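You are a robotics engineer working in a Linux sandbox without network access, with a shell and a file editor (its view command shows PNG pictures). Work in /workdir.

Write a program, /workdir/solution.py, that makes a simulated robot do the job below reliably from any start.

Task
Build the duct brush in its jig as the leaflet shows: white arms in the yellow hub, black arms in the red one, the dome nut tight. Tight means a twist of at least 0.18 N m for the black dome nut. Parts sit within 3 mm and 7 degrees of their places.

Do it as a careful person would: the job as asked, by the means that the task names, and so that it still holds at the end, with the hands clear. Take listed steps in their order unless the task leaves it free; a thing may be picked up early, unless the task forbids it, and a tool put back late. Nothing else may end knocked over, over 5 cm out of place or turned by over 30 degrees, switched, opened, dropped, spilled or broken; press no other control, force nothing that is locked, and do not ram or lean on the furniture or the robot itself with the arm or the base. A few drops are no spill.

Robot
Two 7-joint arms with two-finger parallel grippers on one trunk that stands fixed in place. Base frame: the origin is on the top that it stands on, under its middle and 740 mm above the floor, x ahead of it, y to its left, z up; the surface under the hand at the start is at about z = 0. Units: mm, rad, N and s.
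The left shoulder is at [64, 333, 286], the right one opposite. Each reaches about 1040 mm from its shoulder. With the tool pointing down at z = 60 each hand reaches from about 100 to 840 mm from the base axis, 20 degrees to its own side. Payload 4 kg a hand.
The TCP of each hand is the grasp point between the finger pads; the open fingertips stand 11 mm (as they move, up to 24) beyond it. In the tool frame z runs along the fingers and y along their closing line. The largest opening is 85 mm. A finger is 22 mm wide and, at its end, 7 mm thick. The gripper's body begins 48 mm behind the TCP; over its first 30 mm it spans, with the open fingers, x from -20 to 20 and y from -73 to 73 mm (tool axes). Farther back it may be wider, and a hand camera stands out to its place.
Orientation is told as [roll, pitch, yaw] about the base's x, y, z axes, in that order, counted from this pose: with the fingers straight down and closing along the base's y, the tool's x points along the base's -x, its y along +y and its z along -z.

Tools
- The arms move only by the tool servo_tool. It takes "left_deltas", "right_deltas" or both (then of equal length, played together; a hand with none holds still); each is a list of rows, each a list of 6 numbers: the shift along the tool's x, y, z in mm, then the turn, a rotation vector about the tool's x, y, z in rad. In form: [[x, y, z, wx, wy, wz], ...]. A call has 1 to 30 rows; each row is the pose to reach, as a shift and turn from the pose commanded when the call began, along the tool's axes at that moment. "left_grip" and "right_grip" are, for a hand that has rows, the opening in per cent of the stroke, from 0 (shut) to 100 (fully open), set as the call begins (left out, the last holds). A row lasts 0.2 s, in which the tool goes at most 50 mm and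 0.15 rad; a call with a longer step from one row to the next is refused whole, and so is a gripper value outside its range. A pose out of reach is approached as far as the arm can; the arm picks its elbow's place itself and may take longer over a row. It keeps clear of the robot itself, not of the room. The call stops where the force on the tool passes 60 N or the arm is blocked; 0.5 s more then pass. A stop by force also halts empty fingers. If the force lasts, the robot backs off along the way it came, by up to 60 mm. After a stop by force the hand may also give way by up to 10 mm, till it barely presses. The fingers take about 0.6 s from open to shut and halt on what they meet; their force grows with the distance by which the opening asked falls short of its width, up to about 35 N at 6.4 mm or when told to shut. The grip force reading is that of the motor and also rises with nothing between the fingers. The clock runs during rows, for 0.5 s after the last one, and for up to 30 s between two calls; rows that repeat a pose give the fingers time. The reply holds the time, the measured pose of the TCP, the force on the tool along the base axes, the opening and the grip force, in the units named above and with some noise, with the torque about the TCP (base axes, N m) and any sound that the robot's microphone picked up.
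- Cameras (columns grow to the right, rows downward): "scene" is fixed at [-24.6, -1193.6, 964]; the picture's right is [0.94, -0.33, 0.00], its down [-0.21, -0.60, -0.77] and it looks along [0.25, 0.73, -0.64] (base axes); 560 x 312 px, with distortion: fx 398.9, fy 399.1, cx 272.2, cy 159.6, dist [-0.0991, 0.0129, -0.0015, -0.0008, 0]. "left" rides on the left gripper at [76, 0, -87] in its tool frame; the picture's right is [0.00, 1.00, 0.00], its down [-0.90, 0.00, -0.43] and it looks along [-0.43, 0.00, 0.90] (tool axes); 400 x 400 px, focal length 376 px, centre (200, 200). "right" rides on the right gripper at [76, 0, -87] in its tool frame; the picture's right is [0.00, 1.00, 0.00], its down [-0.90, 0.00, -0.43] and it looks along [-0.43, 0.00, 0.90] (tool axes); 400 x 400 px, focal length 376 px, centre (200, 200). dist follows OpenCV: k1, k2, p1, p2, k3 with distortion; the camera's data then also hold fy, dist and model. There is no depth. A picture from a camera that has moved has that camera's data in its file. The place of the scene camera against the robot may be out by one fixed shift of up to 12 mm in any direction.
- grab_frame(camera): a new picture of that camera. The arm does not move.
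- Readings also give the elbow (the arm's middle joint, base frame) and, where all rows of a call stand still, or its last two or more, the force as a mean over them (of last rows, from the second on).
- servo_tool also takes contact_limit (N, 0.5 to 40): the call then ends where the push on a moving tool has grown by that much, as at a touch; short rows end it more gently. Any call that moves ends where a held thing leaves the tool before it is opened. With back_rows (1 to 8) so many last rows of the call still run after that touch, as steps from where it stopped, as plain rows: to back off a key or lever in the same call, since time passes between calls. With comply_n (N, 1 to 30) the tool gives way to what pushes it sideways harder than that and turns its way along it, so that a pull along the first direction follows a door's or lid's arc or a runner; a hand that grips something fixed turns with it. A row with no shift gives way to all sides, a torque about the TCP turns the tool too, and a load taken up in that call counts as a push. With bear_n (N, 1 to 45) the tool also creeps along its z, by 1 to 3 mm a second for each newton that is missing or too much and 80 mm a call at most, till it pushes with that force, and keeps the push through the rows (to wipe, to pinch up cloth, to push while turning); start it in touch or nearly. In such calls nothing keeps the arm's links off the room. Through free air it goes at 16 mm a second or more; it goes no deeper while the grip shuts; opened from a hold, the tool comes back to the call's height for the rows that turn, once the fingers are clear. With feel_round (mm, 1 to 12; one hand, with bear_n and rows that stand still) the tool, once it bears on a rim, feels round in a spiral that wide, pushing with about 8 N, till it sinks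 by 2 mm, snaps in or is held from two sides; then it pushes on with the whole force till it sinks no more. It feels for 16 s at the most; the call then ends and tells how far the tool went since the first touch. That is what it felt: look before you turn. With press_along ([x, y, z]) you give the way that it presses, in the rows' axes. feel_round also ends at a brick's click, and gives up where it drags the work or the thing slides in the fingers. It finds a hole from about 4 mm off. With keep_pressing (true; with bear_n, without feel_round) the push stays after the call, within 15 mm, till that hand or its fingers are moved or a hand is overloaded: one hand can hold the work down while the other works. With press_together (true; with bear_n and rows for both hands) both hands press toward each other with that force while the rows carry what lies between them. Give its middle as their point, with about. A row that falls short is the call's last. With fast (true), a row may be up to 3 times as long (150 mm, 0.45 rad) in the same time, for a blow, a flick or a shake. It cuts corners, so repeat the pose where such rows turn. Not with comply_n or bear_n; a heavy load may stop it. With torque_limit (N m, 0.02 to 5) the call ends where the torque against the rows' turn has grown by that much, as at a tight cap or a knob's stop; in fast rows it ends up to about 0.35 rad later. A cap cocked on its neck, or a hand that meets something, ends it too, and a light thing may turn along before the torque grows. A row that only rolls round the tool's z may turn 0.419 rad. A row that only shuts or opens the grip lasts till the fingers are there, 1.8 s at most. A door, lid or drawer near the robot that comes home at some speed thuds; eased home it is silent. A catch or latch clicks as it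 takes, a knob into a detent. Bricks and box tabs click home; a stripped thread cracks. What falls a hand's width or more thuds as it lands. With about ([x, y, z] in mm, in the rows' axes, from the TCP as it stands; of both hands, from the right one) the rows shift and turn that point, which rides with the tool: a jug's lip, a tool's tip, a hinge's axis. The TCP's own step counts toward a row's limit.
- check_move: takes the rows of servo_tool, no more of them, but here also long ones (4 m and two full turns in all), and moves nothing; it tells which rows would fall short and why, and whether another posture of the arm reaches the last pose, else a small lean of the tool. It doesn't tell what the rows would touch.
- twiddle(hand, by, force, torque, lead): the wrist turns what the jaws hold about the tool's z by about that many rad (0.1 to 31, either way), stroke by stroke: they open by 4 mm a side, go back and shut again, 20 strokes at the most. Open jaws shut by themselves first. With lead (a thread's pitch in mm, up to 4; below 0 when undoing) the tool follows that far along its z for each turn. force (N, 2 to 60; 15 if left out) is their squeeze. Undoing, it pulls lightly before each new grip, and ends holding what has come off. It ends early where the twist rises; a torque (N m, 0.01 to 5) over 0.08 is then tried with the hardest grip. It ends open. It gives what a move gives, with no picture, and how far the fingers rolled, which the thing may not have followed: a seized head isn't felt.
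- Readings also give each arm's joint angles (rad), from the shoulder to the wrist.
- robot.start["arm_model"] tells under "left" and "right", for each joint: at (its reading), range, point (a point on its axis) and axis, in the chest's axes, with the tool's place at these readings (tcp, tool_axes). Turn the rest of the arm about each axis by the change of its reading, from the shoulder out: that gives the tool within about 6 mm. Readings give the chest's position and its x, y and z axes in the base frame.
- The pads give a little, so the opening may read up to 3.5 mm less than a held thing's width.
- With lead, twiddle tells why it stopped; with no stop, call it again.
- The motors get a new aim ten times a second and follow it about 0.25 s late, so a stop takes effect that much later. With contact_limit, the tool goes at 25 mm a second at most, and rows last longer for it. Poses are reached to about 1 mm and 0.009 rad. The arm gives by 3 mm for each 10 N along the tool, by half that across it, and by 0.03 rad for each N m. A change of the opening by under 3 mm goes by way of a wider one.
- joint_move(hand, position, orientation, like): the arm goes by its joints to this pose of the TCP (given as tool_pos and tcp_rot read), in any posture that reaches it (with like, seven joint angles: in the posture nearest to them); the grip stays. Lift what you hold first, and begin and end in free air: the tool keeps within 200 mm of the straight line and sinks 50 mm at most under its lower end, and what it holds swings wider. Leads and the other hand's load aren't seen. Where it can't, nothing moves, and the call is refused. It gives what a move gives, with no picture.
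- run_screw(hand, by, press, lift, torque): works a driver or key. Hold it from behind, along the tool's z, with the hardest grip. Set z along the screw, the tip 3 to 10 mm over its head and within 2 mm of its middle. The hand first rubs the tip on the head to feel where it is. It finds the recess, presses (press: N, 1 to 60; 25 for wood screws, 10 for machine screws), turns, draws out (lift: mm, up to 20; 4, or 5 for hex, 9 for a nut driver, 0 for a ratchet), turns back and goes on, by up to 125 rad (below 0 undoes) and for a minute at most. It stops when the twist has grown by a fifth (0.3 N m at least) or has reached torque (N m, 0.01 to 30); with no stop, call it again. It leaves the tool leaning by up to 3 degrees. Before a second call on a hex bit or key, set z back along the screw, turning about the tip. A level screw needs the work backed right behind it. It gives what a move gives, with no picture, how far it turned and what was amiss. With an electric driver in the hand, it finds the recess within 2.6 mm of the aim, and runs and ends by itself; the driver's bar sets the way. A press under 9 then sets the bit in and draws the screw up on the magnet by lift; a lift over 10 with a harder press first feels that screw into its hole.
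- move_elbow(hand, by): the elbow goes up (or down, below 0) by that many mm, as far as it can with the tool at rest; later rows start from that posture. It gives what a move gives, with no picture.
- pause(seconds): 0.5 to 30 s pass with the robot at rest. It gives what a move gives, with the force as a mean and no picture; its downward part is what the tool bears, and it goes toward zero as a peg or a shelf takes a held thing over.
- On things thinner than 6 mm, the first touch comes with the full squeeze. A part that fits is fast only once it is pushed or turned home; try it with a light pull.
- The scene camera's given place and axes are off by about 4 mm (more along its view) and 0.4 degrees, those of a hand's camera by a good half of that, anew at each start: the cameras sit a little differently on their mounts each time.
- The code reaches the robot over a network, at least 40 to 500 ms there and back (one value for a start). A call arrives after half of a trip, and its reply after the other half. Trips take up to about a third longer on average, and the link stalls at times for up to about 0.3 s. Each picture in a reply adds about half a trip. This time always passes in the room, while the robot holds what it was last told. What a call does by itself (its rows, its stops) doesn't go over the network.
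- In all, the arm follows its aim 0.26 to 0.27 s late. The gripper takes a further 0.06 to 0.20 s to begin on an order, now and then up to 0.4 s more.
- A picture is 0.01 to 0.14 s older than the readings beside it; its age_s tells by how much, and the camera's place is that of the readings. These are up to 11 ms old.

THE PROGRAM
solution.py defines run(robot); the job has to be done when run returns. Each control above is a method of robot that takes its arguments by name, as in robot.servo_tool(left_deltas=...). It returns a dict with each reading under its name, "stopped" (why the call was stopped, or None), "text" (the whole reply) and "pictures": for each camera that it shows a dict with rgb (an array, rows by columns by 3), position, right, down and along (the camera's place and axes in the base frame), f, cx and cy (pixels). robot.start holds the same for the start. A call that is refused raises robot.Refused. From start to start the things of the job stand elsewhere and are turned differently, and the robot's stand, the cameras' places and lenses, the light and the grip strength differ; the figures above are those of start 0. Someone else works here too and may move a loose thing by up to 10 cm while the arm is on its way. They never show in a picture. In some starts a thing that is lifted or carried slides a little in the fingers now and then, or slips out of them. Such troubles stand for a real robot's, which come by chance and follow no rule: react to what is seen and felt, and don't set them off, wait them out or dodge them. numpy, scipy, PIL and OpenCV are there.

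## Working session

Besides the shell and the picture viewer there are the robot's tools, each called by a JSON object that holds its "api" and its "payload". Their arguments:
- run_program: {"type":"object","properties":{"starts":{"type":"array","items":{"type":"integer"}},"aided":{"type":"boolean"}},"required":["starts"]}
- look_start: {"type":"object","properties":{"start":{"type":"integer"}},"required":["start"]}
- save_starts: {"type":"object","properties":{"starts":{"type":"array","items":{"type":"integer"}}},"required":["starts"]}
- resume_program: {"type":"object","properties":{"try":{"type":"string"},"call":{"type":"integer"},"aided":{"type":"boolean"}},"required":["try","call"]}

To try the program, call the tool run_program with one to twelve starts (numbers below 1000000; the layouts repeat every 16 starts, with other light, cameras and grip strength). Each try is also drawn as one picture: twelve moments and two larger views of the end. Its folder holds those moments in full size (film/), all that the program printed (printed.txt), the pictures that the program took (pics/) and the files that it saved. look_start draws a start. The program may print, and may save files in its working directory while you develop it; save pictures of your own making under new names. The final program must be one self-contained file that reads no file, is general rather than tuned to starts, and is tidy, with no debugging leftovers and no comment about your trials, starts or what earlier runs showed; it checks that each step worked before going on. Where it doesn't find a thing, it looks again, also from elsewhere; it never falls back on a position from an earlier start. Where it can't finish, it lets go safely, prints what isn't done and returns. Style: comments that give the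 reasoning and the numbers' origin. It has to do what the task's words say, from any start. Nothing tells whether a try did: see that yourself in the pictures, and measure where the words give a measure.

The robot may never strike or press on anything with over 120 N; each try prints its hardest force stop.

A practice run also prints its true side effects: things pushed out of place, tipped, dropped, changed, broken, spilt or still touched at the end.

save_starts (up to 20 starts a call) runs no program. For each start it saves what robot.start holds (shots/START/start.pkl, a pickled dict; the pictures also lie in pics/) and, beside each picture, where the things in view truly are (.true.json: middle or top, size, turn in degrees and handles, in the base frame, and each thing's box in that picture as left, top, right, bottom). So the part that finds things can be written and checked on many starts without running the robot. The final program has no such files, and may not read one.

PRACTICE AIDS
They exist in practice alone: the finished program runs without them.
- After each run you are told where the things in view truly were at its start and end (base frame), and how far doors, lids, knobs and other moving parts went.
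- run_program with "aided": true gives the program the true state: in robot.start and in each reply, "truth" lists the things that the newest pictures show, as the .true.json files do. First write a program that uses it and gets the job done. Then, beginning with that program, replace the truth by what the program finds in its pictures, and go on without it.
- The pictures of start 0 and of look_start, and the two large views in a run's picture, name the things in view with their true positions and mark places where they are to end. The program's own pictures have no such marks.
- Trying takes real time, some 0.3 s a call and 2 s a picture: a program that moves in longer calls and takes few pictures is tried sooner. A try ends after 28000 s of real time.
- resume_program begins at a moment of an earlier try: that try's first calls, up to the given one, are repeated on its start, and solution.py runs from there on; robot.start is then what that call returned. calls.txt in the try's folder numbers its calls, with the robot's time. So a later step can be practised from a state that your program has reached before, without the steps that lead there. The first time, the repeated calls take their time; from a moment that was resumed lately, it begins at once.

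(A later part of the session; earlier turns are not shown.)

{"api": "run_program", "payload": {"starts": [32,33,34,35,36,37,38,39,40,41,42,43], "aided": true}}

```text
start 32: the program ran to its end; ended at 1514 s after 738 calls; force stops 0; side effects: none; picture: runs/021_start32/film.png
truly, at the start (base frame, mm): round jig middle [253.0, -107.0, 21.0], turned -106.0 degrees; hexagon arbor middle [388.0, 143.0, 67.0], turned -100.0 degrees; yellow hub middle [219.0, 266.0, 23.0], turned -138.0 degrees; white brush arm middle [97.0, 78.0, 15.0], turned 156.0 degrees; white brush arm middle [278.0, 127.0, 24.0], turned -67.0 degrees; white brush arm middle [416.0, -54.0, 15.0], turned -102.0 degrees; white brush arm middle [242.0, 16.0, 16.0], turned -177.0 degrees; white brush arm middle [526.0, 212.0, 15.0], turned 64.0 degrees; white brush arm middle [467.0, 114.0, 18.0], turned -160.0 degrees; red hub middle [154.0, -474.0, 20.0], turned 46.0 degrees; black brush arm middle [327.0, -232.0, 15.0], turned -18.0 degrees; black brush arm middle [250.0, -335.0, 24.0], turned -90.0 degrees; black brush arm middle [323.0, -342.0, 24.0], turned 94.0 degrees; black brush arm middle [167.0, -342.0, 24.0], turned 114.0 degrees; black brush arm middle [382.0, -335.0, 24.0], turned -90.0 degrees; black brush arm middle [426.0, -335.0, 24.0], turned -90.0 degrees
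truly, at the end (base frame, mm): round jig middle [253.0, -107.0, 21.0], turned -106.0 degrees; hexagon arbor middle [253.0, -107.0, 77.0], turned -166.0 degrees; yellow hub middle [253.0, -107.0, 61.0], turned -167.0 degrees; white brush arm middle [274.0, -34.0, 66.0], turned 74.0 degrees; white brush arm middle [327.0, -90.0, 66.0], turned 13.0 degrees; white brush arm middle [305.0, -162.0, 66.0], turned -47.0 degrees; white brush arm middle [179.0, -124.0, 66.0], turned -167.0 degrees; white brush arm middle [231.0, -180.0, 66.0], turned -106.0 degrees; white brush arm middle [202.0, -51.0, 66.0], turned 132.0 degrees; red hub middle [253.0, -107.0, 90.0], turned 135.0 degrees; black brush arm middle [273.0, -180.0, 94.0], turned -74.0 degrees; black brush arm middle [179.0, -87.0, 94.0], turned 165.0 degrees; black brush arm middle [306.0, -53.0, 94.0], turned 46.0 degrees; black brush arm middle [233.0, -34.0, 94.0], turned 105.0 degrees; black brush arm middle [199.0, -161.0, 94.0], turned -135.0 degrees; black brush arm middle [326.0, -126.0, 94.0], turned -15.0 degrees
A step did not work: the work is not where it was.
The brush is built and its nut is tight.
time 1514 calls 738 shots 167 cpu 77 elbow-wall 130

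start 33: the program ran to its end; ended at 1837 s after 671 calls; force stops 0; side effects: none; picture: runs/021_start33/film.png
truly, at the start (base frame, mm): round jig middle [355.0, 24.0, 21.0], turned -60.0 degrees; hexagon arbor middle [596.0, 284.0, 58.0], turned 51.0 degrees; yellow hub middle [284.0, 393.0, 23.0], turned -90.0 degrees; white brush arm middle [471.0, 292.0, 24.0], turned -11.0 degrees; white brush arm middle [172.0, 341.0, 15.0], turned -130.0 degrees; white brush arm middle [164.0, 210.0, 15.0], turned 92.0 degrees; white brush arm middle [544.0, 395.0, 17.0], turned -11.0 degrees; white brush arm middle [396.0, 370.0, 24.0], turned -12.0 degrees; white brush arm middle [266.0, 167.0, 16.0], turned 177.0 degrees; red hub middle [284.0, -313.0, 23.0], turned -90.0 degrees; black brush arm middle [256.0, -185.0, 24.0], turned -90.0 degrees; black brush arm middle [203.0, -2.0, 15.0], turned -89.0 degrees; black brush arm middle [344.0, -185.0, 24.0], turned -90.0 degrees; black brush arm middle [432.0, -185.0, 24.0], turned -90.0 degrees; black brush arm middle [479.0, -219.0, 24.0], turned -101.0 degrees; grey cover disc middle [431.0, -359.0, 18.0], turned 125.0 degrees
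truly, at the end (base frame, mm): round jig middle [355.0, 24.0, 21.0], turned -60.0 degrees; yellow hub middle [355.0, 24.0, 61.0], turned -121.0 degrees; white brush arm middle [391.0, -43.0, 66.0], turned -61.0 degrees; white brush arm middle [279.0, 25.0, 66.0], turned 179.0 degrees; white brush arm middle [431.0, 23.0, 66.0], turned -1.0 degrees; red hub middle [355.0, 24.0, 90.0], turned -63.0 degrees; black brush arm middle [419.0, -17.0, 94.0], turned -33.0 degrees; black brush arm middle [352.0, -52.0, 94.0], turned -93.0 degrees; black brush arm middle [291.0, 65.0, 94.0], turned 147.0 degrees; grey cover disc middle [355.0, 25.0, 112.0], turned -178.0 degrees; black dome nut middle [355.0, 24.0, 138.0], turned 59.0 degrees
A step did not work: the black arm no longer lies under the hand.
The brush is built and its nut is tight.
time 1837 calls 671 shots 163 cpu 77 elbow-wall 182

start 34: the program ran to its end; ended at 2707 s after 1192 calls; force stops 0; side effects: none; picture: runs/021_start34/film.png
truly, at the start (base frame, mm): round jig middle [261.0, -118.0, 21.0], turned 98.0 degrees; hexagon arbor middle [579.0, 320.0, 58.0], turned -56.0 degrees; yellow hub middle [236.0, 39.0, 14.0], turned 94.0 degrees; white brush arm middle [263.0, 153.0, 24.0], turned 46.0 degrees; white brush arm middle [288.0, 283.0, 24.0], turned 145.0 degrees; white brush arm middle [442.0, -148.0, 15.0], turned 105.0 degrees; white brush arm middle [429.0, 70.0, 15.0], turned 22.0 degrees; white brush arm middle [401.0, 190.0, 24.0], turned 42.0 degrees; white brush arm middle [569.0, 160.0, 15.0], turned -49.0 degrees; red hub middle [238.0, -415.0, 23.0], turned -178.0 degrees; black brush arm middle [256.0, -285.0, 24.0], turned -90.0 degrees; black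 brush arm middle [300.0, -285.0, 24.0], turned -90.0 degrees; black brush arm middle [188.0, -272.0, 15.0], turned -88.0 degrees; black brush arm middle [370.0, -256.0, 24.0], turned -82.0 degrees; black brush arm middle [422.0, -29.0, 15.0], turned 72.0 degrees; black brush arm middle [476.0, -285.0, 24.0], turned -90.0 degrees
truly, at the end (base frame, mm): round jig middle [261.0, -118.0, 21.0], turned 98.0 degrees; hexagon arbor middle [261.0, -118.0, 77.0], turned -84.0 degrees; yellow hub middle [261.0, -118.0, 61.0], turned 95.0 degrees; white brush arm middle [254.0, -43.0, 66.0], turned 95.0 degrees; white brush arm middle [198.0, -161.0, 66.0], turned -147.0 degrees; white brush arm middle [268.0, -194.0, 66.0], turned -84.0 degrees; white brush arm middle [192.0, -86.0, 66.0], turned 155.0 degrees; white brush arm middle [329.0, -151.0, 66.0], turned -26.0 degrees; white brush arm middle [324.0, -76.0, 66.0], turned 33.0 degrees; red hub middle [261.0, -118.0, 90.0], turned 156.0 degrees; black brush arm middle [230.0, -187.0, 94.0], turned -114.0 degrees; black brush arm middle [336.0, -111.0, 94.0], turned 5.0 degrees; black brush arm middle [217.0, -57.0, 94.0], turned 126.0 degrees; black brush arm middle [186.0, -126.0, 94.0], turned -175.0 degrees; black brush arm middle [305.0, -180.0, 94.0], turned -54.0 degrees; black brush arm middle [292.0, -49.0, 94.0], turned 66.0 degrees
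A step did not work: the left hand was stopped: stopped in row 7 (left hand): the held thing left the tool; the commanded pose is now the measured one.
A step did not work: the white arm is not where it was.
A step did not work: the white arm is not where it was.
A step did not work: the black arm has slipped out of the fingers.
A step did not work: the black arm has slipped out of the fingers.
A step did not work: the left hand was stopped: stopped in row 15 (left hand): the held thing left the tool; the commanded pose is now the measured one.
The brush is built and its nut is tight.
time 2707 calls 1192 shots 304 cpu 172 elbow-wall 137

start 35: the program ran to its end; ended at 1399 s after 608 calls; force stops 0; side effects: none; picture: runs/021_start35/film.png
truly, at the start (base frame, mm): round jig middle [356.0, -160.0, 21.0], turned -90.0 degrees; hexagon arbor middle [460.0, 238.0, 67.0], turned 71.0 degrees; yellow hub middle [219.0, 155.0, 22.0], turned 179.0 degrees; white brush arm middle [204.0, -133.0, 15.0], turned 112.0 degrees; white brush arm middle [299.0, 52.0, 24.0], turned -152.0 degrees; white brush arm middle [492.0, 48.0, 20.0], turned 179.0 degrees; white brush arm middle [519.0, 131.0, 24.0], turned 22.0 degrees; red hub middle [218.0, -614.0, 19.0], turned -24.0 degrees; black brush arm middle [204.0, -378.0, 17.0], turned -4.0 degrees; black brush arm middle [311.0, -415.0, 24.0], turned -13.0 degrees; black brush arm middle [219.0, -482.0, 24.0], turned -170.0 degrees; black brush arm middle [394.0, -279.0, 15.0], turned 12.0 degrees; black brush arm middle [448.0, -448.0, 24.0], turned 105.0 degrees; black brush arm middle [454.0, -109.0, 15.0], turned 80.0 degrees; grey cover disc middle [423.0, -572.0, 18.0], turned 129.0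 degrees; black dome nut middle [541.0, 264.0, 17.0], turned -179.0 degrees
truly, at the end (base frame, mm): round jig middle [356.0, -160.0, 21.0], turned -90.0 degrees; yellow hub middle [356.0, -160.0, 61.0], turned 150.0 degrees; white brush arm middle [355.0, -84.0, 66.0], turned 91.0 degrees; white brush arm middle [421.0, -122.0, 66.0], turned 30.0 degrees; white brush arm middle [291.0, -122.0, 66.0], turned 149.0 degrees; white brush arm middle [356.0, -236.0, 66.0], turned -91.0 degrees; white brush arm middle [291.0, -199.0, 66.0], turned -150.0 degrees; white brush arm middle [422.0, -198.0, 66.0], turned -31.0 degrees; red hub middle [356.0, -160.0, 90.0], turned 27.0 degrees; black brush arm middle [280.0, -156.0, 94.0], turned 177.0 degrees; black brush arm middle [321.0, -92.0, 94.0], turned 117.0 degrees; black brush arm middle [391.0, -227.0, 94.0], turned -63.0 degrees; black brush arm middle [315.0, -224.0, 94.0], turned -123.0 degrees; black brush arm middle [396.0, -96.0, 94.0], turned 58.0 degrees; black brush arm middle [432.0, -164.0, 94.0], turned -3.0 degrees; grey cover disc middle [356.0, -159.0, 112.0], turned -143.0 degrees
A step did not work: the white arm no longer lies under the hand.
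The brush is built and its nut is tight.
time 1399 calls 608 shots 161 cpu 76 elbow-wall 88

start 36: the program ran to its end; ended at 1566 s after 601 calls; force stops 0; side effects: none; picture: runs/021_start36/film.png
truly, at the start (base frame, mm): round jig middle [396.0, -178.0, 21.0], turned -88.0 degrees; hexagon arbor middle [538.0, 317.0, 11.0], turned 153.0 degrees; yellow hub middle [312.0, 110.0, 23.0], turned -175.0 degrees; white brush arm middle [344.0, 318.0, 15.0], turned 126.0 degrees; white brush arm middle [188.0, 93.0, 17.0], turned -180.0 degrees; white brush arm middle [127.0, 12.0, 15.0], turned -160.0 degrees; white brush arm middle [411.0, 145.0, 24.0], turned 94.0 degrees; white brush arm middle [566.0, 127.0, 16.0], turned -15.0 degrees; white brush arm middle [218.0, -56.0, 15.0], turned -82.0 degrees; red hub middle [303.0, -559.0, 23.0], turned -72.0 degrees; black brush arm middle [235.0, -201.0, 15.0], turned 48.0 degrees; black brush arm middle [300.0, -385.0, 24.0], turned -90.0 degrees; black brush arm middle [344.0, -385.0, 24.0], turned -90.0 degrees; black brush arm middle [187.0, -398.0, 15.0], turned -120.0 degrees; black brush arm middle [334.0, -286.0, 15.0], turned 15.0 degrees; black brush arm middle [442.0, -328.0, 24.0], turned 76.0 degrees
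truly, at the end (base frame, mm): round jig middle [378.0, -178.0, 21.0], turned -87.0 degrees; hexagon arbor middle [378.0, -178.0, 77.0], turned 151.0 degrees; yellow hub middle [378.0, -177.0, 61.0], turned 150.0 degrees; white brush arm middle [379.0, -253.0, 66.0], turned -89.0 degrees; white brush arm middle [312.0, -139.0, 66.0], turned 150.0 degrees; white brush arm middle [378.0, -102.0, 66.0], turned 89.0 degrees; white brush arm middle [444.0, -215.0, 66.0], turned -30.0 degrees; white brush arm middle [312.0, -215.0, 66.0], turned -150.0 degrees; white brush arm middle [443.0, -140.0, 66.0], turned 30.0 degrees; red hub middle [378.0, -177.0, 90.0], turned -29.0 degrees; black brush arm middle [414.0, -111.0, 94.0], turned 61.0 degrees; black brush arm middle [341.0, -244.0, 94.0], turned -119.0 degrees; black brush arm middle [302.0, -178.0, 94.0], turned 179.0 degrees; black brush arm middle [339.0, -113.0, 94.0], turned 121.0 degrees; black brush arm middle [417.0, -243.0, 94.0], turned -60.0 degrees; black brush arm middle [454.0, -176.0, 94.0], turned 1.0 degrees
The brush is built and its nut is tight.
time 1566 calls 601 shots 157 cpu 68 elbow-wall 74

start 37: the program ran to its end; ended at 4501 s after 1589 calls; force stops 0; side effects: none; picture: runs/021_start37/film.png
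truly, at the start (base frame, mm): round jig middle [379.0, 144.0, 21.0], turned 94.0 degrees; hexagon arbor middle [386.0, 630.0, 58.0], turned 96.0 degrees; yellow hub middle [298.0, 392.0, 23.0], turned 18.0 degrees; white brush arm middle [312.0, 276.0, 15.0], turned 175.0 degrees; white brush arm middle [413.0, 397.0, 24.0], turned -115.0 degrees; white brush arm middle [187.0, 388.0, 15.0], turned 92.0 degrees; white brush arm middle [424.0, 271.0, 15.0], turned 2.0 degrees; white brush arm middle [528.0, 350.0, 16.0], turned 89.0 degrees; red hub middle [170.0, -161.0, 19.0], turned 120.0 degrees; black brush arm middle [217.0, 105.0, 15.0], turned 161.0 degrees; black brush arm middle [274.0, 35.0, 15.0], turned 174.0 degrees; black brush arm middle [426.0, -221.0, 24.0], turned -4.0 degrees; black brush arm middle [131.0, -28.0, 15.0], turned -164.0 degrees; black brush arm middle [444.0, -72.0, 24.0], turned 153.0 degrees; black brush arm middle [449.0, 22.0, 15.0], turned 169.0 degrees; grey cover disc middle [374.0, -349.0, 9.0], turned -179.0 degrees
truly, at the end (base frame, mm): round jig middle [379.0, 144.0, 21.0], turned 94.0 degrees; hexagon arbor middle [379.0, 144.0, 77.0], turned -25.0 degrees; yellow hub middle [379.0, 144.0, 61.0], turned -85.0 degrees; white brush arm middle [441.0, 188.0, 66.0], turned 36.0 degrees; white brush arm middle [317.0, 100.0, 66.0], turned -145.0 degrees; white brush arm middle [372.0, 219.0, 66.0], turned 95.0 degrees; white brush arm middle [310.0, 176.0, 66.0], turned 155.0 degrees; white brush arm middle [448.0, 112.0, 66.0], turned -25.0 degrees; white brush arm middle [387.0, 68.0, 66.0], turned -83.0 degrees; red hub middle [379.0, 144.0, 90.0], turned 35.0 degrees; black brush arm middle [359.0, -120.0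, 24.0], turned 180.0 degrees; black brush arm middle [410.0, 213.0, 94.0], turned 66.0 degrees; black brush arm middle [426.0, -221.0, 24.0], turned -4.0 degrees; black brush arm middle [131.0, -28.0, 15.0], turned -164.0 degrees; black brush arm middle [453.0, 151.0, 100.0], turned 5.0 degrees; black brush arm middle [260.0, -219.0, 24.0], turned 60.0 degrees
 where it was.
A step did not work: the red hub is not where it was.
A step did not work: the red hub is not where it was.
A step did not work: the red hub is not where it was.
A step did not work: the red hub is not where it was.
A step did not work: the red hub is not where it was.
A step did not work: the left hand was stopped: stopped in row 9 (left hand): the held thing left the tool; the commanded pose is now the measured one.
A step did not work: the right hand was stopped: stopped in row 8 (right hand): the held thing left the tool; the commanded pose is now the measured one.
A step did not work: the left hand was stopped: stopped in row 8 (left hand): the held thing left the tool; the commanded pose is now the measured one.
A step did not work: the black arm does not sit in the fingers as it should.
A step did not work: the black arm does not sit in its place.
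A step did not work: the black arm does not sit in its place.
~^^^^^^^^^^^^^^^^^^^
  File "solution.py", line 1949, in inspect
    views = self.look(hand, apply(part.pose, targets), hand.aim, *sight)
  File "solution.py", line 1333, in look
    if all(view.pose[:3, 2] @ T[:3, :3] @ GAZE < np.cos(0.55) for view in views) and self.gets_to(hand, T, OPEN):
                                                                                     ~~~~~~~~~~~~^^^^^^^^^^^^^^^
  File "solution.py", line 1216, in gets_to
    return self.steer(hand, goal, opening, then)
           ~~~~~~~~~~^^^^^^^^^^^^^^^^^^^^^^^^^^^
  File "solution.py", line 1177, in steer
    self.drive(hand, route, then, opening if opening and abs(opening - hand.width) > 3 else None)
    ~~~~~~~~~~^^^^^^^^^^^^^^^^^^^^^^^^^^^^^^^^^^^^^^^^^^^^^^^^^^^^^^^^^^^^^^^^^^^^^^^^^^^^^^^^^^^
  File "solution.py", line 1193, in drive
    hand.go(*route[:count], grip=opening)
    ~~~~~~~^^^^^^^^^^^^^^^^^^^^^^^^^^^^^^
  File "solution.py", line 229, in go
    if stopped := self.move(*poses, **options):
                  ~~~~~~~~~^^^^^^^^^^^^^^^^^^^
  File "solution.py", line 222, in move
    stopped = self.servo(rows, grip, **options)
  File "solution.py", line 200, in servo
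    stopped = self.link.call('servo_tool', **options)['stopped']
              ~~~~~~~~~~~~~~^^^^^^^^^^^^^^^^^^^^^^^^^
  File "solution.py", line 2109, in _call
    if r['time'] > _S.get('cap', 4500): raise KeyboardInterrupt('cap')
                                        ^^^^^^^^^^^^^^^^^^^^^^^^^^^^^^
KeyboardInterrupt: cap

time 4501 calls 1589 shots 463 cpu 1067 elbow-wall 179

start 38: the program ran to its end; ended at 1379 s after 640 calls; force stops 0; side effects: none; picture: runs/021_start38/film.png
truly, at the start (base frame, mm): round jig middle [280.0, 34.0, 21.0], turned 130.0 degrees; hexagon arbor middle [130.0, 264.0, 58.0], turned 44.0 degrees; yellow hub middle [223.0, 435.0, 23.0], turned 20.0 degrees; white brush arm middle [381.0, 338.0, 24.0], turned 5.0 degrees; white brush arm middle [132.0, 184.0, 15.0], turned 177.0 degrees; white brush arm middle [443.0, 46.0, 15.0], turned -25.0 degrees; white brush arm middle [577.0, 269.0, 15.0], turned 72.0 degrees; white brush arm middle [584.0, 373.0, 15.0], turned -16.0 degrees; white brush arm middle [476.0, 474.0, 24.0], turned 73.0 degrees; red hub middle [284.0, -313.0, 23.0], turned -90.0 degrees; black brush arm middle [211.0, -150.0, 24.0], turned 122.0 degrees; black brush arm middle [300.0, -185.0, 24.0], turned -90.0 degrees; black brush arm middle [392.0, -166.0, 24.0], turned 0.0 degrees; black brush arm middle [373.0, 162.0, 15.0], turned 3.0 degrees; black brush arm middle [169.0, -344.0, 15.0], turned -137.0 degrees; black brush arm middle [441.0, -212.0, 24.0], turned -174.0 degrees
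truly, at the end (base frame, mm): round jig middle [280.0, 34.0, 21.0], turned 130.0 degrees; yellow hub middle [280.0, 34.0, 61.0], turned -50.0 degrees; white brush arm middle [232.0, 92.0, 66.0], turned 130.0 degrees; white brush arm middle [330.0, -24.0, 66.0], turned -49.0 degrees; white brush arm middle [206.0, 20.0, 66.0], turned -170.0 degrees; white brush arm middle [355.0, 47.0, 66.0], turned 10.0 degrees; white brush arm middle [254.0, -37.0, 66.0], turned -111.0 degrees; white brush arm middle [306.0, 105.0, 66.0], turned 70.0 degrees; red hub middle [280.0, 34.0, 90.0], turned -52.0 degrees; black brush arm middle [210.0, 62.0, 94.0], turned 158.0 degrees; black brush arm middle [220.0, -13.0, 94.0], turned -142.0 degrees; black brush arm middle [340.0, 80.0, 94.0], turned 38.0 degrees; black brush arm middle [350.0, 6.0, 94.0], turned -22.0 degrees; black brush arm middle [290.0, -41.0, 94.0], turned -82.0 degrees; black brush arm middle [270.0, 109.0, 94.0], turned 98.0 degrees; grey cover disc middle [278.0, 34.0, 112.0], turned -179.0 degrees
A step did not work: the fingers met something 8 mm short of the red hub.
The brush is built and its nut is tight.
time 1379 calls 640 shots 152 cpu 64 elbow-wall 151

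start 39: the program ran to its end; ended at 1485 s after 633 calls; force stops 0; side effects: none; picture: runs/021_start39/film.png
truly, at the start (base frame, mm): round jig middle [407.0, 24.0, 21.0], turned 140.0 degrees; hexagon arbor middle [428.0, 155.0, 67.0], turned -133.0 degrees; yellow hub middle [318.0, 419.0, 20.0], turned -27.0 degrees; white brush arm middle [180.0, 347.0, 15.0], turned 129.0 degrees; white brush arm middle [239.0, 115.0, 15.0], turned -159.0 degrees; white brush arm middle [315.0, 260.0, 24.0], turned -134.0 degrees; white brush arm middle [491.0, 433.0, 17.0], turned 80.0 degrees; white brush arm middle [156.0, 203.0, 15.0], turned 160.0 degrees; white brush arm middle [527.0, 246.0, 17.0], turned -177.0 degrees; red hub middle [198.0, -424.0, 20.0], turned -137.0 degrees; black brush arm middle [353.0, -222.0, 24.0], turned -7.0 degrees; black brush arm middle [227.0, -13.0, 15.0], turned -95.0 degrees; black brush arm middle [311.0, -142.0, 16.0], turned -24.0 degrees; black brush arm middle [476.0, -235.0, 24.0], turned -90.0 degrees; grey cover disc middle [413.0, -417.0, 17.0], turned -71.0 degrees; black dome nut middle [433.0, 456.0, 17.0], turned 144.0 degrees
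truly, at the end (base frame, mm): round jig middle [382.0, 23.0, 21.0], turned 142.0 degrees; yellow hub middle [382.0, 23.0, 61.0], turned -158.0 degrees; white brush arm middle [372.0, -52.0, 66.0], turned -97.0 degrees; white brush arm middle [442.0, -23.0, 66.0], turned -37.0 degrees; white brush arm middle [452.0, 51.0, 66.0], turned 21.0 degrees; white brush arm middle [311.0, -6.0, 66.0], turned -157.0 degrees; white brush arm middle [323.0, 71.0, 66.0], turned 140.0 degrees; white brush arm middle [393.0, 98.0, 66.0], turned 82.0 degrees; red hub middle [382.0, 23.0, 90.0], turned -160.0 degrees; black brush arm middle [307.0, 36.0, 94.0], turned 170.0 degrees; black brush arm middle [408.0, -48.0, 94.0], turned -70.0 degrees; black brush arm middle [430.0, 82.0, 94.0], turned 51.0 degrees; black brush arm middle [355.0, 95.0, 94.0], turned 111.0 degrees; black brush arm middle [456.0, 10.0, 94.0], turned -10.0 degrees; black brush arm middle [333.0, -35.0, 94.0], turned -130.0 degrees; grey cover disc middle [382.0, 23.0, 112.0], turned 8.0 degrees
The brush is built and its nut is tight.
time 1485 calls 633 shots 154 cpu 66 elbow-wall 105

start 40: the program ran to its end; ended at 1795 s after 742 calls; force stops 0; side effects: none; picture: runs/021_start40/film.png
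truly, at the start (base frame, mm): round jig middle [424.0, -109.0, 21.0], turned 168.0 degrees; hexagon arbor middle [216.0, 176.0, 58.0], turned -153.0 degrees; yellow hub middle [318.0, 320.0, 23.0], turned 113.0 degrees; white brush arm middle [158.0, 265.0, 15.0], turned 140.0 degrees; white brush arm middle [456.0, 397.0, 15.0], turned 141.0 degrees; white brush arm middle [208.0, 58.0, 15.0], turned 127.0 degrees; white brush arm middle [555.0, 304.0, 15.0], turned 14.0 degrees; white brush arm middle [353.0, 211.0, 24.0], turned 2.0 degrees; white brush arm middle [351.0, 137.0, 24.0], turned -56.0 degrees; red hub middle [314.0, -405.0, 23.0], turned 89.0 degrees; black brush arm middle [321.0, -259.0, 24.0], turned 169.0 degrees; black brush arm middle [239.0, -97.0, 15.0], turned 124.0 degrees; black brush arm middle [204.0, -403.0, 15.0], turned -91.0 degrees; black brush arm middle [287.0, -512.0, 15.0], turned -153.0 degrees; black brush arm middle [476.0, -285.0, 24.0], turned -90.0 degrees; grey cover disc middle [426.0, -413.0, 18.0], turned -90.0 degrees
truly, at the end (base frame, mm): round jig middle [382.0, -110.0, 21.0], turned 168.0 degrees; yellow hub middle [382.0, -110.0, 61.0], turned 48.0 degrees; white brush arm middle [433.0, -54.0, 66.0], turned 47.0 degrees; white brush arm middle [331.0, -167.0, 66.0], turned -132.0 degrees; white brush arm middle [456.0, -127.0, 66.0], turned -14.0 degrees; white brush arm middle [307.0, -95.0, 66.0], turned 168.0 degrees; white brush arm middle [357.0, -38.0, 66.0], turned 109.0 degrees; white brush arm middle [405.0, -182.0, 66.0], turned -73.0 degrees; red hub middle [382.0, -110.0, 90.0], turned 164.0 degrees; black brush arm middle [455.0, -91.0, 94.0], turned 14.0 degrees; black brush arm middle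 [435.0, -164.0, 94.0], turned -45.0 degrees; black brush arm middle [361.0, -183.0, 94.0], turned -106.0 degrees; black brush arm middle [328.0, -56.0, 94.0], turned 135.0 degrees; black brush arm middle [402.0, -37.0, 94.0], turned 74.0 degrees; black brush arm middle [308.0, -128.0, 94.0], turned -166.0 degrees; grey cover disc middle [382.0, -109.0, 112.0], turned -65.0 degrees
A step did not work: the left hand was stopped: stopped in row 15 (left hand): the held thing left the tool; the commanded pose is now the measured one.
A step did not work: the right hand was stopped: stopped in row 12 (right hand): the held thing left the tool; the commanded pose is now the measured one.
A step did not work: the cover disc has slipped out of the fingers.
A step did not work: the cover disc has slipped out of the fingers.
The brush is built and its nut is tight.
time 1795 calls 742 shots 199 cpu 107 elbow-wall 168

start 41: the program ran to its end; ended at 1906 s after 649 calls; force stops 0; side effects: none; picture: runs/021_start41/film.png
truly, at the start (base frame, mm): round jig middle [356.0, 40.0, 21.0], turned -90.0 degrees; hexagon arbor middle [298.0, 353.0, 67.0], turned -121.0 degrees; yellow hub middle [255.0, 493.0, 19.0], turned -92.0 degrees; white brush arm middle [364.0, 442.0, 24.0], turned 99.0 degrees; white brush arm middle [471.0, 134.0, 15.0], turned 84.0 degrees; white brush arm middle [181.0, 376.0, 15.0], turned -139.0 degrees; white brush arm middle [263.0, 169.0, 16.0], turned 178.0 degrees; white brush arm middle [427.0, 283.0, 24.0], turned -119.0 degrees; white brush arm middle [540.0, 484.0, 16.0], turned 8.0 degrees; red hub middle [189.0, -360.0, 19.0], turned 119.0 degrees; black brush arm middle [212.0, -2.0, 15.0], turned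 136.0 degrees; black brush arm middle [309.0, -165.0, 24.0], turned 161.0 degrees; black brush arm middle [193.0, -228.0, 24.0], turned 171.0 degrees; black brush arm middle [385.0, -186.0, 24.0], turned -89.0 degrees; black brush arm middle [205.0, -127.0, 15.0], turned 77.0 degrees; black brush arm middle [459.0, -117.0, 21.0], turned -88.0 degrees
truly, at the end (base frame, mm): round jig middle [356.0, 40.0, 21.0], turned -90.0 degrees; yellow hub middle [356.0, 40.0, 61.0], turned -94.0 degrees; white brush arm middle [293.0, 82.0, 66.0], turned 147.0 degrees; white brush arm middle [362.0, 115.0, 66.0], turned 84.0 degrees; white brush arm middle [350.0, -36.0, 66.0], turned -94.0 degrees; white brush arm middle [424.0, 73.0, 66.0], turned 26.0 degrees; white brush arm middle [418.0, -3.0, 66.0], turned -35.0 degrees; white brush arm middle [288.0, 7.0, 66.0], turned -154.0 degrees; red hub middle [356.0, 40.0, 90.0], turned 89.0 degrees; black brush arm middle [392.0, -27.0, 94.0], turned -61.0 degrees; black brush arm middle [320.0, 106.0, 94.0], turned 119.0 degrees; black brush arm middle [396.0, 105.0, 94.0], turned 59.0 degrees; black brush arm middle [280.0, 42.0, 94.0], turned 179.0 degrees; black brush arm middle [432.0, 38.0, 94.0], turned -1.0 degrees; black brush arm middle [316.0, -25.0, 94.0], turned -122.0 degrees; grey cover disc middle [358.0, 39.0, 112.0], turned 16.0 degrees
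The brush is built and its nut is tight.
time 1906 calls 649 shots 158 cpu 74 elbow-wall 175

start 42: the program ran to its end; ended at 1675 s after 612 calls; force stops 0; side effects: none; picture: runs/021_start42/film.png
truly, at the start (base frame, mm): round jig middle [397.0, 39.0, 21.0], turned -85.0 degrees; hexagon arbor middle [387.0, 378.0, 67.0], turned -161.0 degrees; yellow hub middle [216.0, 419.0, 22.0], turned 109.0 degrees; white brush arm middle [210.0, -10.0, 15.0], turned -107.0 degrees; white brush arm middle [256.0, 131.0, 15.0], turned -37.0 degrees; white brush arm middle [419.0, 176.0, 15.0], turned -13.0 degrees; white brush arm middle [185.0, 234.0, 15.0], turned 61.0 degrees; white brush arm middle [489.0, 259.0, 20.0], turned -164.0 degrees; white brush arm middle [359.0, 492.0, 15.0], turned 180.0 degrees; red hub middle [262.0, -358.0, 23.0], turned -108.0 degrees; black brush arm middle [256.0, -216.0, 24.0], turned 80.0 degrees; black brush arm middle [344.0, -185.0, 24.0], turned -90.0 degrees; black brush arm middle [388.0, -185.0, 24.0], turned -90.0 degrees; black brush arm middle [432.0, -185.0, 24.0], turned -90.0 degrees; black brush arm middle [476.0, -185.0, 24.0], turned -90.0 degrees; grey cover disc middle [423.0, -377.0, 16.0], turned -114.0 degrees
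truly, at the end (base frame, mm): round jig middle [378.0, 39.0, 21.0], turned -85.0 degrees; yellow hub middle [377.0, 39.0, 61.0], turned 97.0 degrees; white brush arm middle [369.0, 114.0, 66.0], turned 96.0 degrees; white brush arm middle [439.0, 84.0, 66.0], turned 36.0 degrees; white brush arm middle [447.0, 9.0, 66.0], turned -23.0 degrees; white brush arm middle [317.0, -6.0, 66.0], turned -143.0 degrees; white brush arm middle [308.0, 70.0, 66.0], turned 155.0 degrees; white brush arm middle [387.0, -36.0, 66.0], turned -83.0 degrees; red hub middle [377.0, 39.0, 90.0], turned -145.0 degrees; black brush arm middle [302.0, 32.0, 94.0], turned -175.0 degrees; black brush arm middle [421.0, -23.0, 94.0], turned -55.0 degrees; black brush arm middle [334.0, 101.0, 94.0], turned 125.0 degrees; black brush arm middle [409.0, 108.0, 94.0], turned 65.0 degrees; black brush arm middle [453.0, 45.0, 94.0], turned 4.0 degrees; black brush arm middle [345.0, -30.0, 94.0], turned -116.0 degrees; grey cover disc middle [377.0, 39.0, 112.0], turned -17.0 degrees
The brush is built and its nut is tight.
time 1675 calls 612 shots 155 cpu 65 elbow-wall 229

start 43: the program ran to its end; ended at 1522 s after 660 calls; force stops 0; side effects: none; picture: runs/021_start43/film.png
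truly, at the start (base frame, mm): round jig middle [288.0, 13.0, 21.0], turned -100.0 degrees; hexagon arbor middle [350.0, 120.0, 58.0], turned 95.0 degrees; yellow hub middle [284.0, 343.0, 23.0], turned -90.0 degrees; white brush arm middle [173.0, 350.0, 15.0], turned 114.0 degrees; white brush arm middle [399.0, 456.0, 15.0], turned 83.0 degrees; white brush arm middle [609.0, 204.0, 15.0], turned 0.0 degrees; white brush arm middle [338.0, 254.0, 24.0], turned -14.0 degrees; white brush arm middle [543.0, 352.0, 15.0], turned 74.0 degrees; white brush arm middle [466.0, 81.0, 15.0], turned 112.0 degrees; red hub middle [211.0, -353.0, 21.0], turned 100.0 degrees; black brush arm middle [256.0, -235.0, 24.0], turned -90.0 degrees; black brush arm middle [266.0, -129.0, 15.0], turned -32.0 degrees; black brush arm middle [324.0, -247.0, 24.0], turned 61.0 degrees; black brush arm middle [430.0, -127.0, 15.0], turned -23.0 degrees; black brush arm middle [432.0, -235.0, 24.0], turned -90.0 degrees; black brush arm middle [476.0, -235.0, 24.0], turned -90.0 degrees
truly, at the end (base frame, mm): round jig middle [288.0, 13.0, 21.0], turned -100.0 degrees; yellow hub middle [288.0, 13.0, 61.0], turned -160.0 degrees; white brush arm middle [230.0, 62.0, 66.0], turned 140.0 degrees; white brush arm middle [275.0, -62.0, 66.0], turned -99.0 degrees; white brush arm middle [302.0, 87.0, 66.0], turned 80.0 degrees; white brush arm middle [359.0, 39.0, 66.0], turned 20.0 degrees; white brush arm middle [346.0, -36.0, 66.0], turned -40.0 degrees; white brush arm middle [217.0, -14.0, 66.0], turned -159.0 degrees; red hub middle [288.0, 13.0, 90.0], turned 79.0 degrees; black brush arm middle [362.0, -3.0, 94.0], turned -13.0 degrees; black brush arm middle [312.0, -59.0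, 94.0], turned -72.0 degrees; black brush arm middle [238.0, -44.0, 94.0], turned -131.0 degrees; black brush arm middle [214.0, 27.0, 94.0], turned 169.0 degrees; black brush arm middle [338.0, 70.0, 94.0], turned 49.0 degrees; black brush arm middle [264.0, 85.0, 94.0], turned 108.0 degrees; grey cover disc middle [288.0, 13.0, 112.0], turned -136.0 degrees
The brush is built and its nut is tight.
time 1522 calls 660 shots 154 cpu 69 elbow-wall 224
```

```bash
cd /workdir; for s in 37 34 32; do echo == $s; grep -E "ASTRAY|TROUBLE|UNBUILD|SET ASIDE|HAND OVER" runs/021_start$s/log.txt | sed -E 's/ +/ /g' | cut -c1-190 | awk '!(/ASTRAY/ && /None$/) || (n++<4)'; done
```

```text
== 37
[81 191] SET ASIDE white [527. 347.8 15.6] yaw 89.5 lean 88.9 sup 0.00
[86 203] HAND OVER
[109 272] SET ASIDE black [450. 23.9 15. ] yaw 168.5 lean 0.0 sup 0.00
[150 376] SET ASIDE yellow [298. 390.7 23.1] yaw 17.9 lean 0.3 sup 0.00
[280 686] SET ASIDE white [187. 388.2 15.7] yaw 92.2 lean 0.0 sup 0.00
[318 767] TROUBLE the right hand was stopped: stopped in row 17 (right hand): the held thing left the tool; the commanded pose is now the measured one drive<travel<line_up
[352 855] HAND OVER
[383 924] SET ASIDE black [217.9 106.6 15.4] yaw 161.2 lean 0.0 sup 0.00
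[401 956] SET ASIDE black [275.3 36.2 14.4] yaw 174.8 lean 0.0 sup 0.00
[427 1014] TROUBLE the left hand was stopped: stopped in row 13 (left hand): the held thing left the tool; the commanded pose is now the measured one drive<travel<line_up
[448 1078] HAND OVER
[499 1198] TROUBLE the left hand was stopped: stopped in row 16 (left hand): the held thing left the tool; the commanded pose is now the measured one drive<travel<line_up
[536 1277] ASTRAY red 7 views [344.8 55.6 14. ] red [375.6 38.3 58.1] yaw -43.4 lean 27.5 sup 0.33 | NEAR [367.0, 38.0, 51.0] yaw 108.0 tilt 72
[536 1277] TROUBLE the red hub is not where it was locate<rescue<add
[612 1487] ASTRAY red 7 views [370. 34. 14.] red [371.9 38.6 49.5] yaw 106.8 lean 44.2 sup 0.34 | NEAR [367.0, 38.0, 51.0] yaw 108.0 tilt 72
[612 1487] TROUBLE the red hub is not where it was locate<fetch<add
[660 1621] ASTRAY red 5 views [379.2 143.1 61. ] red [373.6 39.9 60.1] yaw -154.9 lean 33.3 sup 0.33 | NEAR [367.0, 38.0, 51.0] yaw 108.0 tilt 72
[675 1681] ASTRAY red 5 views [230. 0. 14.] red [367.2 39.4 50.7] yaw -94.3 lean 71.6 sup 0.95 | NEAR [367.0, 38.0, 51.0] yaw 108.0 tilt 72
[722 1830] ASTRAY red 7 views [368.7 38.1 48.4] red [372.1 38.9 49.7] yaw 170.9 lean 45.0 sup 0.36 | NEAR [367.0, 38.0, 51.0] yaw 108.0 tilt 72
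[722 1830] TROUBLE the red hub is not where it was locate<fetch<add
[770 1961] ASTRAY red 5 views [379.3 143. 61. ] red [364.4 38.9 52.2] yaw -99.4 lean 66.7 sup 0.48 | NEAR [367.0, 38.0, 51.0] yaw 108.0 tilt 72
[794 2052] ASTRAY red 7 views [364.4 38.9 52.2] red [369.4 37.6 56.1] yaw 111.6 lean 30.5 sup 0.30 | NEAR [367.0, 38.0, 51.0] yaw 108.0 tilt 72
[794 2052] TROUBLE the red hub is not where it was locate<rescue<add
[842 2185] ASTRAY red 5 views [379. 143.2 61. ] red [374.9 40.5 61.4] yaw -150.9 lean 31.1 sup 0.35 | NEAR [367.0, 38.0, 51.0] yaw 108.0 tilt 72
[857 2245] ASTRAY red 5 views [230. 0. 14.] red [367.4 39.5 50.6] yaw -94.3 lean 71.7 sup 0.95 | NEAR [367.0, 38.0, 51.0] yaw 108.0 tilt 72
[899 2387] ASTRAY red 7 views [368.7 38. 48.7] red [371.8 38.8 49.3] yaw 106.6 lean 45.0 sup 0.30 | NEAR [367.0, 38.0, 51.0] yaw 108.0 tilt 72
[899 2387] TROUBLE the red hub is not where it was locate<fetch<add
[947 2519] ASTRAY red 5 views [379.1 143.1 61. ] red [371. 39.1 59. ] yaw 152.6 lean 35.5 sup 0.37 | NEAR [367.0, 38.0, 51.0] yaw 108.0 tilt 72
[962 2579] ASTRAY red 5 views [230. 0. 14.] red [367.3 39.8 50.8] yaw 152.5 lean 71.6 sup 0.94 | NEAR [367.0, 38.0, 51.0] yaw 108.0 tilt 72
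[1003 2715] ASTRAY red 7 views [368.7 38.1 48.4] red [371.5 38.6 49.3] yaw 170.0 lean 47.1 sup 0.33 | NEAR [367.0, 38.0, 51.0] yaw 108.0 tilt 72
[1003 2715] TROUBLE the red hub is not where it was locate<fetch<add
[1051 2849] ASTRAY red 5 views [379.1 143.1 61. ] red [377.1 41.1 61.4] yaw -157.6 lean 28.2 sup 0.32 | NEAR [367.0, 38.0, 51.0] yaw 108.0 tilt 72
[1066 2909] ASTRAY red 5 views [230. 0. 14.] red [367.2 39.6 50.8] yaw 107.9 lean 71.8 sup 0.94 | NEAR [367.0, 38.0, 51.0] yaw 108.0 tilt 72
[1105 3040] ASTRAY red 7 views [368.7 38.3 48.6] red [379. 38.3 52.6] yaw -82.0 lean 14.8 sup 0.35 | NEAR [367.0, 38.0, 51.0] yaw 108.0 tilt 72
[1105 3040] TROUBLE the red hub is not where it was locate<fetch<add
[1153 3172] ASTRAY red 5 views [379.2 143. 61. ] red [371.5 41. 51.3] yaw 168.7 lean 42.6 sup 0.33 | NEAR [367.0, 38.0, 51.0] yaw 108.0 tilt 72
[1168 3232] ASTRAY red 5 views [230. 0. 14.] red [367.4 39.7 50.8] yaw 152.6 lean 71.7 sup 0.95 | NEAR [367.0, 38.0, 51.0] yaw 108.0 tilt 72
[1215 3381] ASTRAY red 7 views [368.9 38.3 48.4] red [374.4 38.2 57.7] yaw 135.6 lean 25.9 sup 0.31 | NEAR [367.0, 38.0, 51.0] yaw 108.0 tilt 72
[1215 3381] TROUBLE the red hub is not where it was locate<fetch<add
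[1263 3513] ASTRAY red 5 views [379.1 143.1 61. ] red [379.4 42.3 59.8] yaw -25.6 lean 26.8 sup 0.33 | NEAR [367.0, 38.0, 51.0] yaw 108.0 tilt 72
[1282 3582] ASTRAY red 6 views [230. 0. 14.] red [367.3 39.6 50.8] yaw -94.3 lean 71.7 sup 0.96 | NEAR [367.0, 38.0, 51.0] yaw 108.0 tilt 72
[1306 3676] SET ASIDE red [368.7 38.1 48.6] yaw -94.7 lean 71.2 sup 0.00
[1330 3749] TROUBLE the left hand was stopped: stopped in row 9 (left hand): the held thing left the tool; the commanded pose is now the measured one drive<travel<line_up
[1408 3924] TROUBLE the right hand was stopped: stopped in row 8 (right hand): the held thing left the tool; the commanded pose is now the measured one drive<travel<line_up
[1430 4000] HAND OVER
[1431 4002] TROUBLE the left hand was stopped: stopped in row 8 (left hand): the held thing left the tool; the commanded pose is now the measured one drive<travel<hand_over
[1456 4084] HAND OVER
[1473 4129] TROUBLE the black arm does not sit in the fingers as it should check_hold<line_up<add
[1525 4310] TROUBLE the black arm does not sit in its place inspect<add<build
[1560 4420] TROUBLE the black arm does not sit in its place inspect<add<build
== 34
[101 189] SET ASIDE white [467.9 -86.1 14.9] yaw 101.2 lean 0.0 sup 0.00
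[108 203] TROUBLE the left hand was stopped: stopped in row 7 (left hand): the held thing left the tool; the commanded pose is now the measured one drive<travel<put_down
[119 236] ASTRAY white 3 views [525.8 -36.4 14.8] None
[119 236] TROUBLE the white arm is not where it was locate<rescue<add
[164 326] ASTRAY white 6 views [ 297.1 -131.8 14.7] None
[182 354] ASTRAY white 6 views [269. 0. 14.8] None
[194 388] ASTRAY white 4 views [509. 0. 14.8] white [498. -35.4 79. ] yaw -152.2 lean 92.1 sup 0.41 | NEAR [500.0, -29.0, 45.0] yaw 77.0 tilt 90
[218 428] ASTRAY white 5 views [269. 280. 14.8] None
[255 503] ASTRAY white 5 views [ 269. -280. 14.8] white [ 418.6 -418.4 34.1] yaw 168.7 lean 111.1 sup 0.55 | NEAR [500.0, -29.0, 45.0] yaw 77.0 tilt 90
[272 540] ASTRAY white 7 views [ 418.6 -418.4 34.1] white [ 419.9 -444.1 26.8] yaw -94.8 lean 109.1 sup 0.19 | NEAR [500.0, -29.0, 45.0] yaw 77.0 tilt 90
[297 601] ASTRAY white 7 views [ 418.6 -418.4 34.1] white [ 419.3 -444.2 26.3] yaw -93.5 lean 109.0 sup 0.18 | NEAR [500.0, -29.0, 45.0] yaw 77.0 tilt 90
[297 601] TROUBLE the white arm is not where it was locate<rescue<add
[372 760] ASTRAY white 4 views [509. 0. 14.8] white [494.7 -35.5 46.5] yaw 44.6 lean 93.9 sup 0.44 | NEAR [500.0, -29.0, 45.0] yaw 77.0 tilt 90
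[392 823] ASTRAY white 5 views [494.7 -35.5 46.5] white [498. -35.1 42.3] yaw 82.3 lean 112.5 sup 0.58 | NEAR [500.0, -29.0, 45.0] yaw 77.0 tilt 90
[392 823] SET ASIDE white [498. -35.1 42.3] yaw 82.3 lean 112.5 sup 0.00
[425 915] ASTRAY white 7 views [ 440.4 -162.1 41.9] white [ 439.1 -195.3 45.6] yaw -36.0 lean 90.4 sup 0.79 | NEAR [439.0, -194.0, 48.0] yaw -97.0 tilt 90
[425 915] SET ASIDE white [ 439.1 -195.3 45.6] yaw -36.0 lean 90.4 sup 0.00
[614 1278] SET ASIDE black [421.9 -31. 14.7] yaw 71.9 lean 0.0 sup 0.00
[656 1361] SET ASIDE black [ 255.9 -283.5 23.6] yaw -89.8 lean 0.0 sup 0.00
[674 1395] SET ASIDE black [ 299.7 -283.5 23.7] yaw -89.7 lean 0.0 sup 0.00
[729 1497] SET ASIDE red [ 237.6 -416. 23. ] yaw 1.9 lean 0.4 sup 0.00
[777 1589] SET ASIDE black [ 188.2 -270.4 14.7] yaw -88.0 lean 0.0 sup 0.00
[884 1794] TROUBLE the black arm has slipped out of the fingers still_held<seat<add
[908 1841] ASTRAY black 6 views [ 286. -155.2 14.8] black [ 199.3 -226.5 13. ] yaw -140.6 lean 63.3 sup 0.67 | NEAR [199.0, -225.0, 16.0] yaw -136.0 tilt 90
[908 1841] SET ASIDE black [ 199.3 -226.5 13. ] yaw -140.6 lean 63.3 sup 0.00
[943 1936] HAND OVER
[1013 2091] TROUBLE the black arm has slipped out of the fingers still_held<pick<take
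[1032 2145] ASTRAY black 5 views [ 515.3 -245.3 14.8] black [ 469.7 -300.9 20.9] yaw -93.1 lean 87.8 sup 0.78 | NEAR [469.0, -301.0, 22.0] yaw -93.0 tilt 90
[1032 2145] SET ASIDE black [ 469.7 -300.9 20.9] yaw -93.1 lean 87.8 sup 0.00
[1056 2212] HAND OVER
[1068 2242] TROUBLE the left hand was stopped: stopped in row 15 (left hand): the held thing left the tool; the commanded pose is now the measured one drive<travel<line_up
[1092 2291] HAND OVER
== 32
[94 168] SET ASIDE white [414.8 -52.8 14.5] yaw -101.7 lean 0.0 sup 0.00
[110 209] SET ASIDE black [ 321.9 -343. 23.3] yaw 93.6 lean 0.0 sup 0.00
[186 344] HAND OVER
[252 470] SET ASIDE white [99.2 77.5 14.7] yaw 156.0 lean 0.0 sup 0.00
[357 652] SET ASIDE black [ 324.3 -231.1 14.2] yaw -17.5 lean 0.0 sup 0.00
[424 758] TROUBLE the work is not where it was find_work<review_arms<add
[442 797] SET ASIDE red [ 155.2 -474.4 20.9] yaw -14.8 lean 7.7 sup 0.00
[520 934] SET ASIDE black [ 168.1 -342.8 23.8] yaw 114.8 lean 0.0 sup 0.00
```

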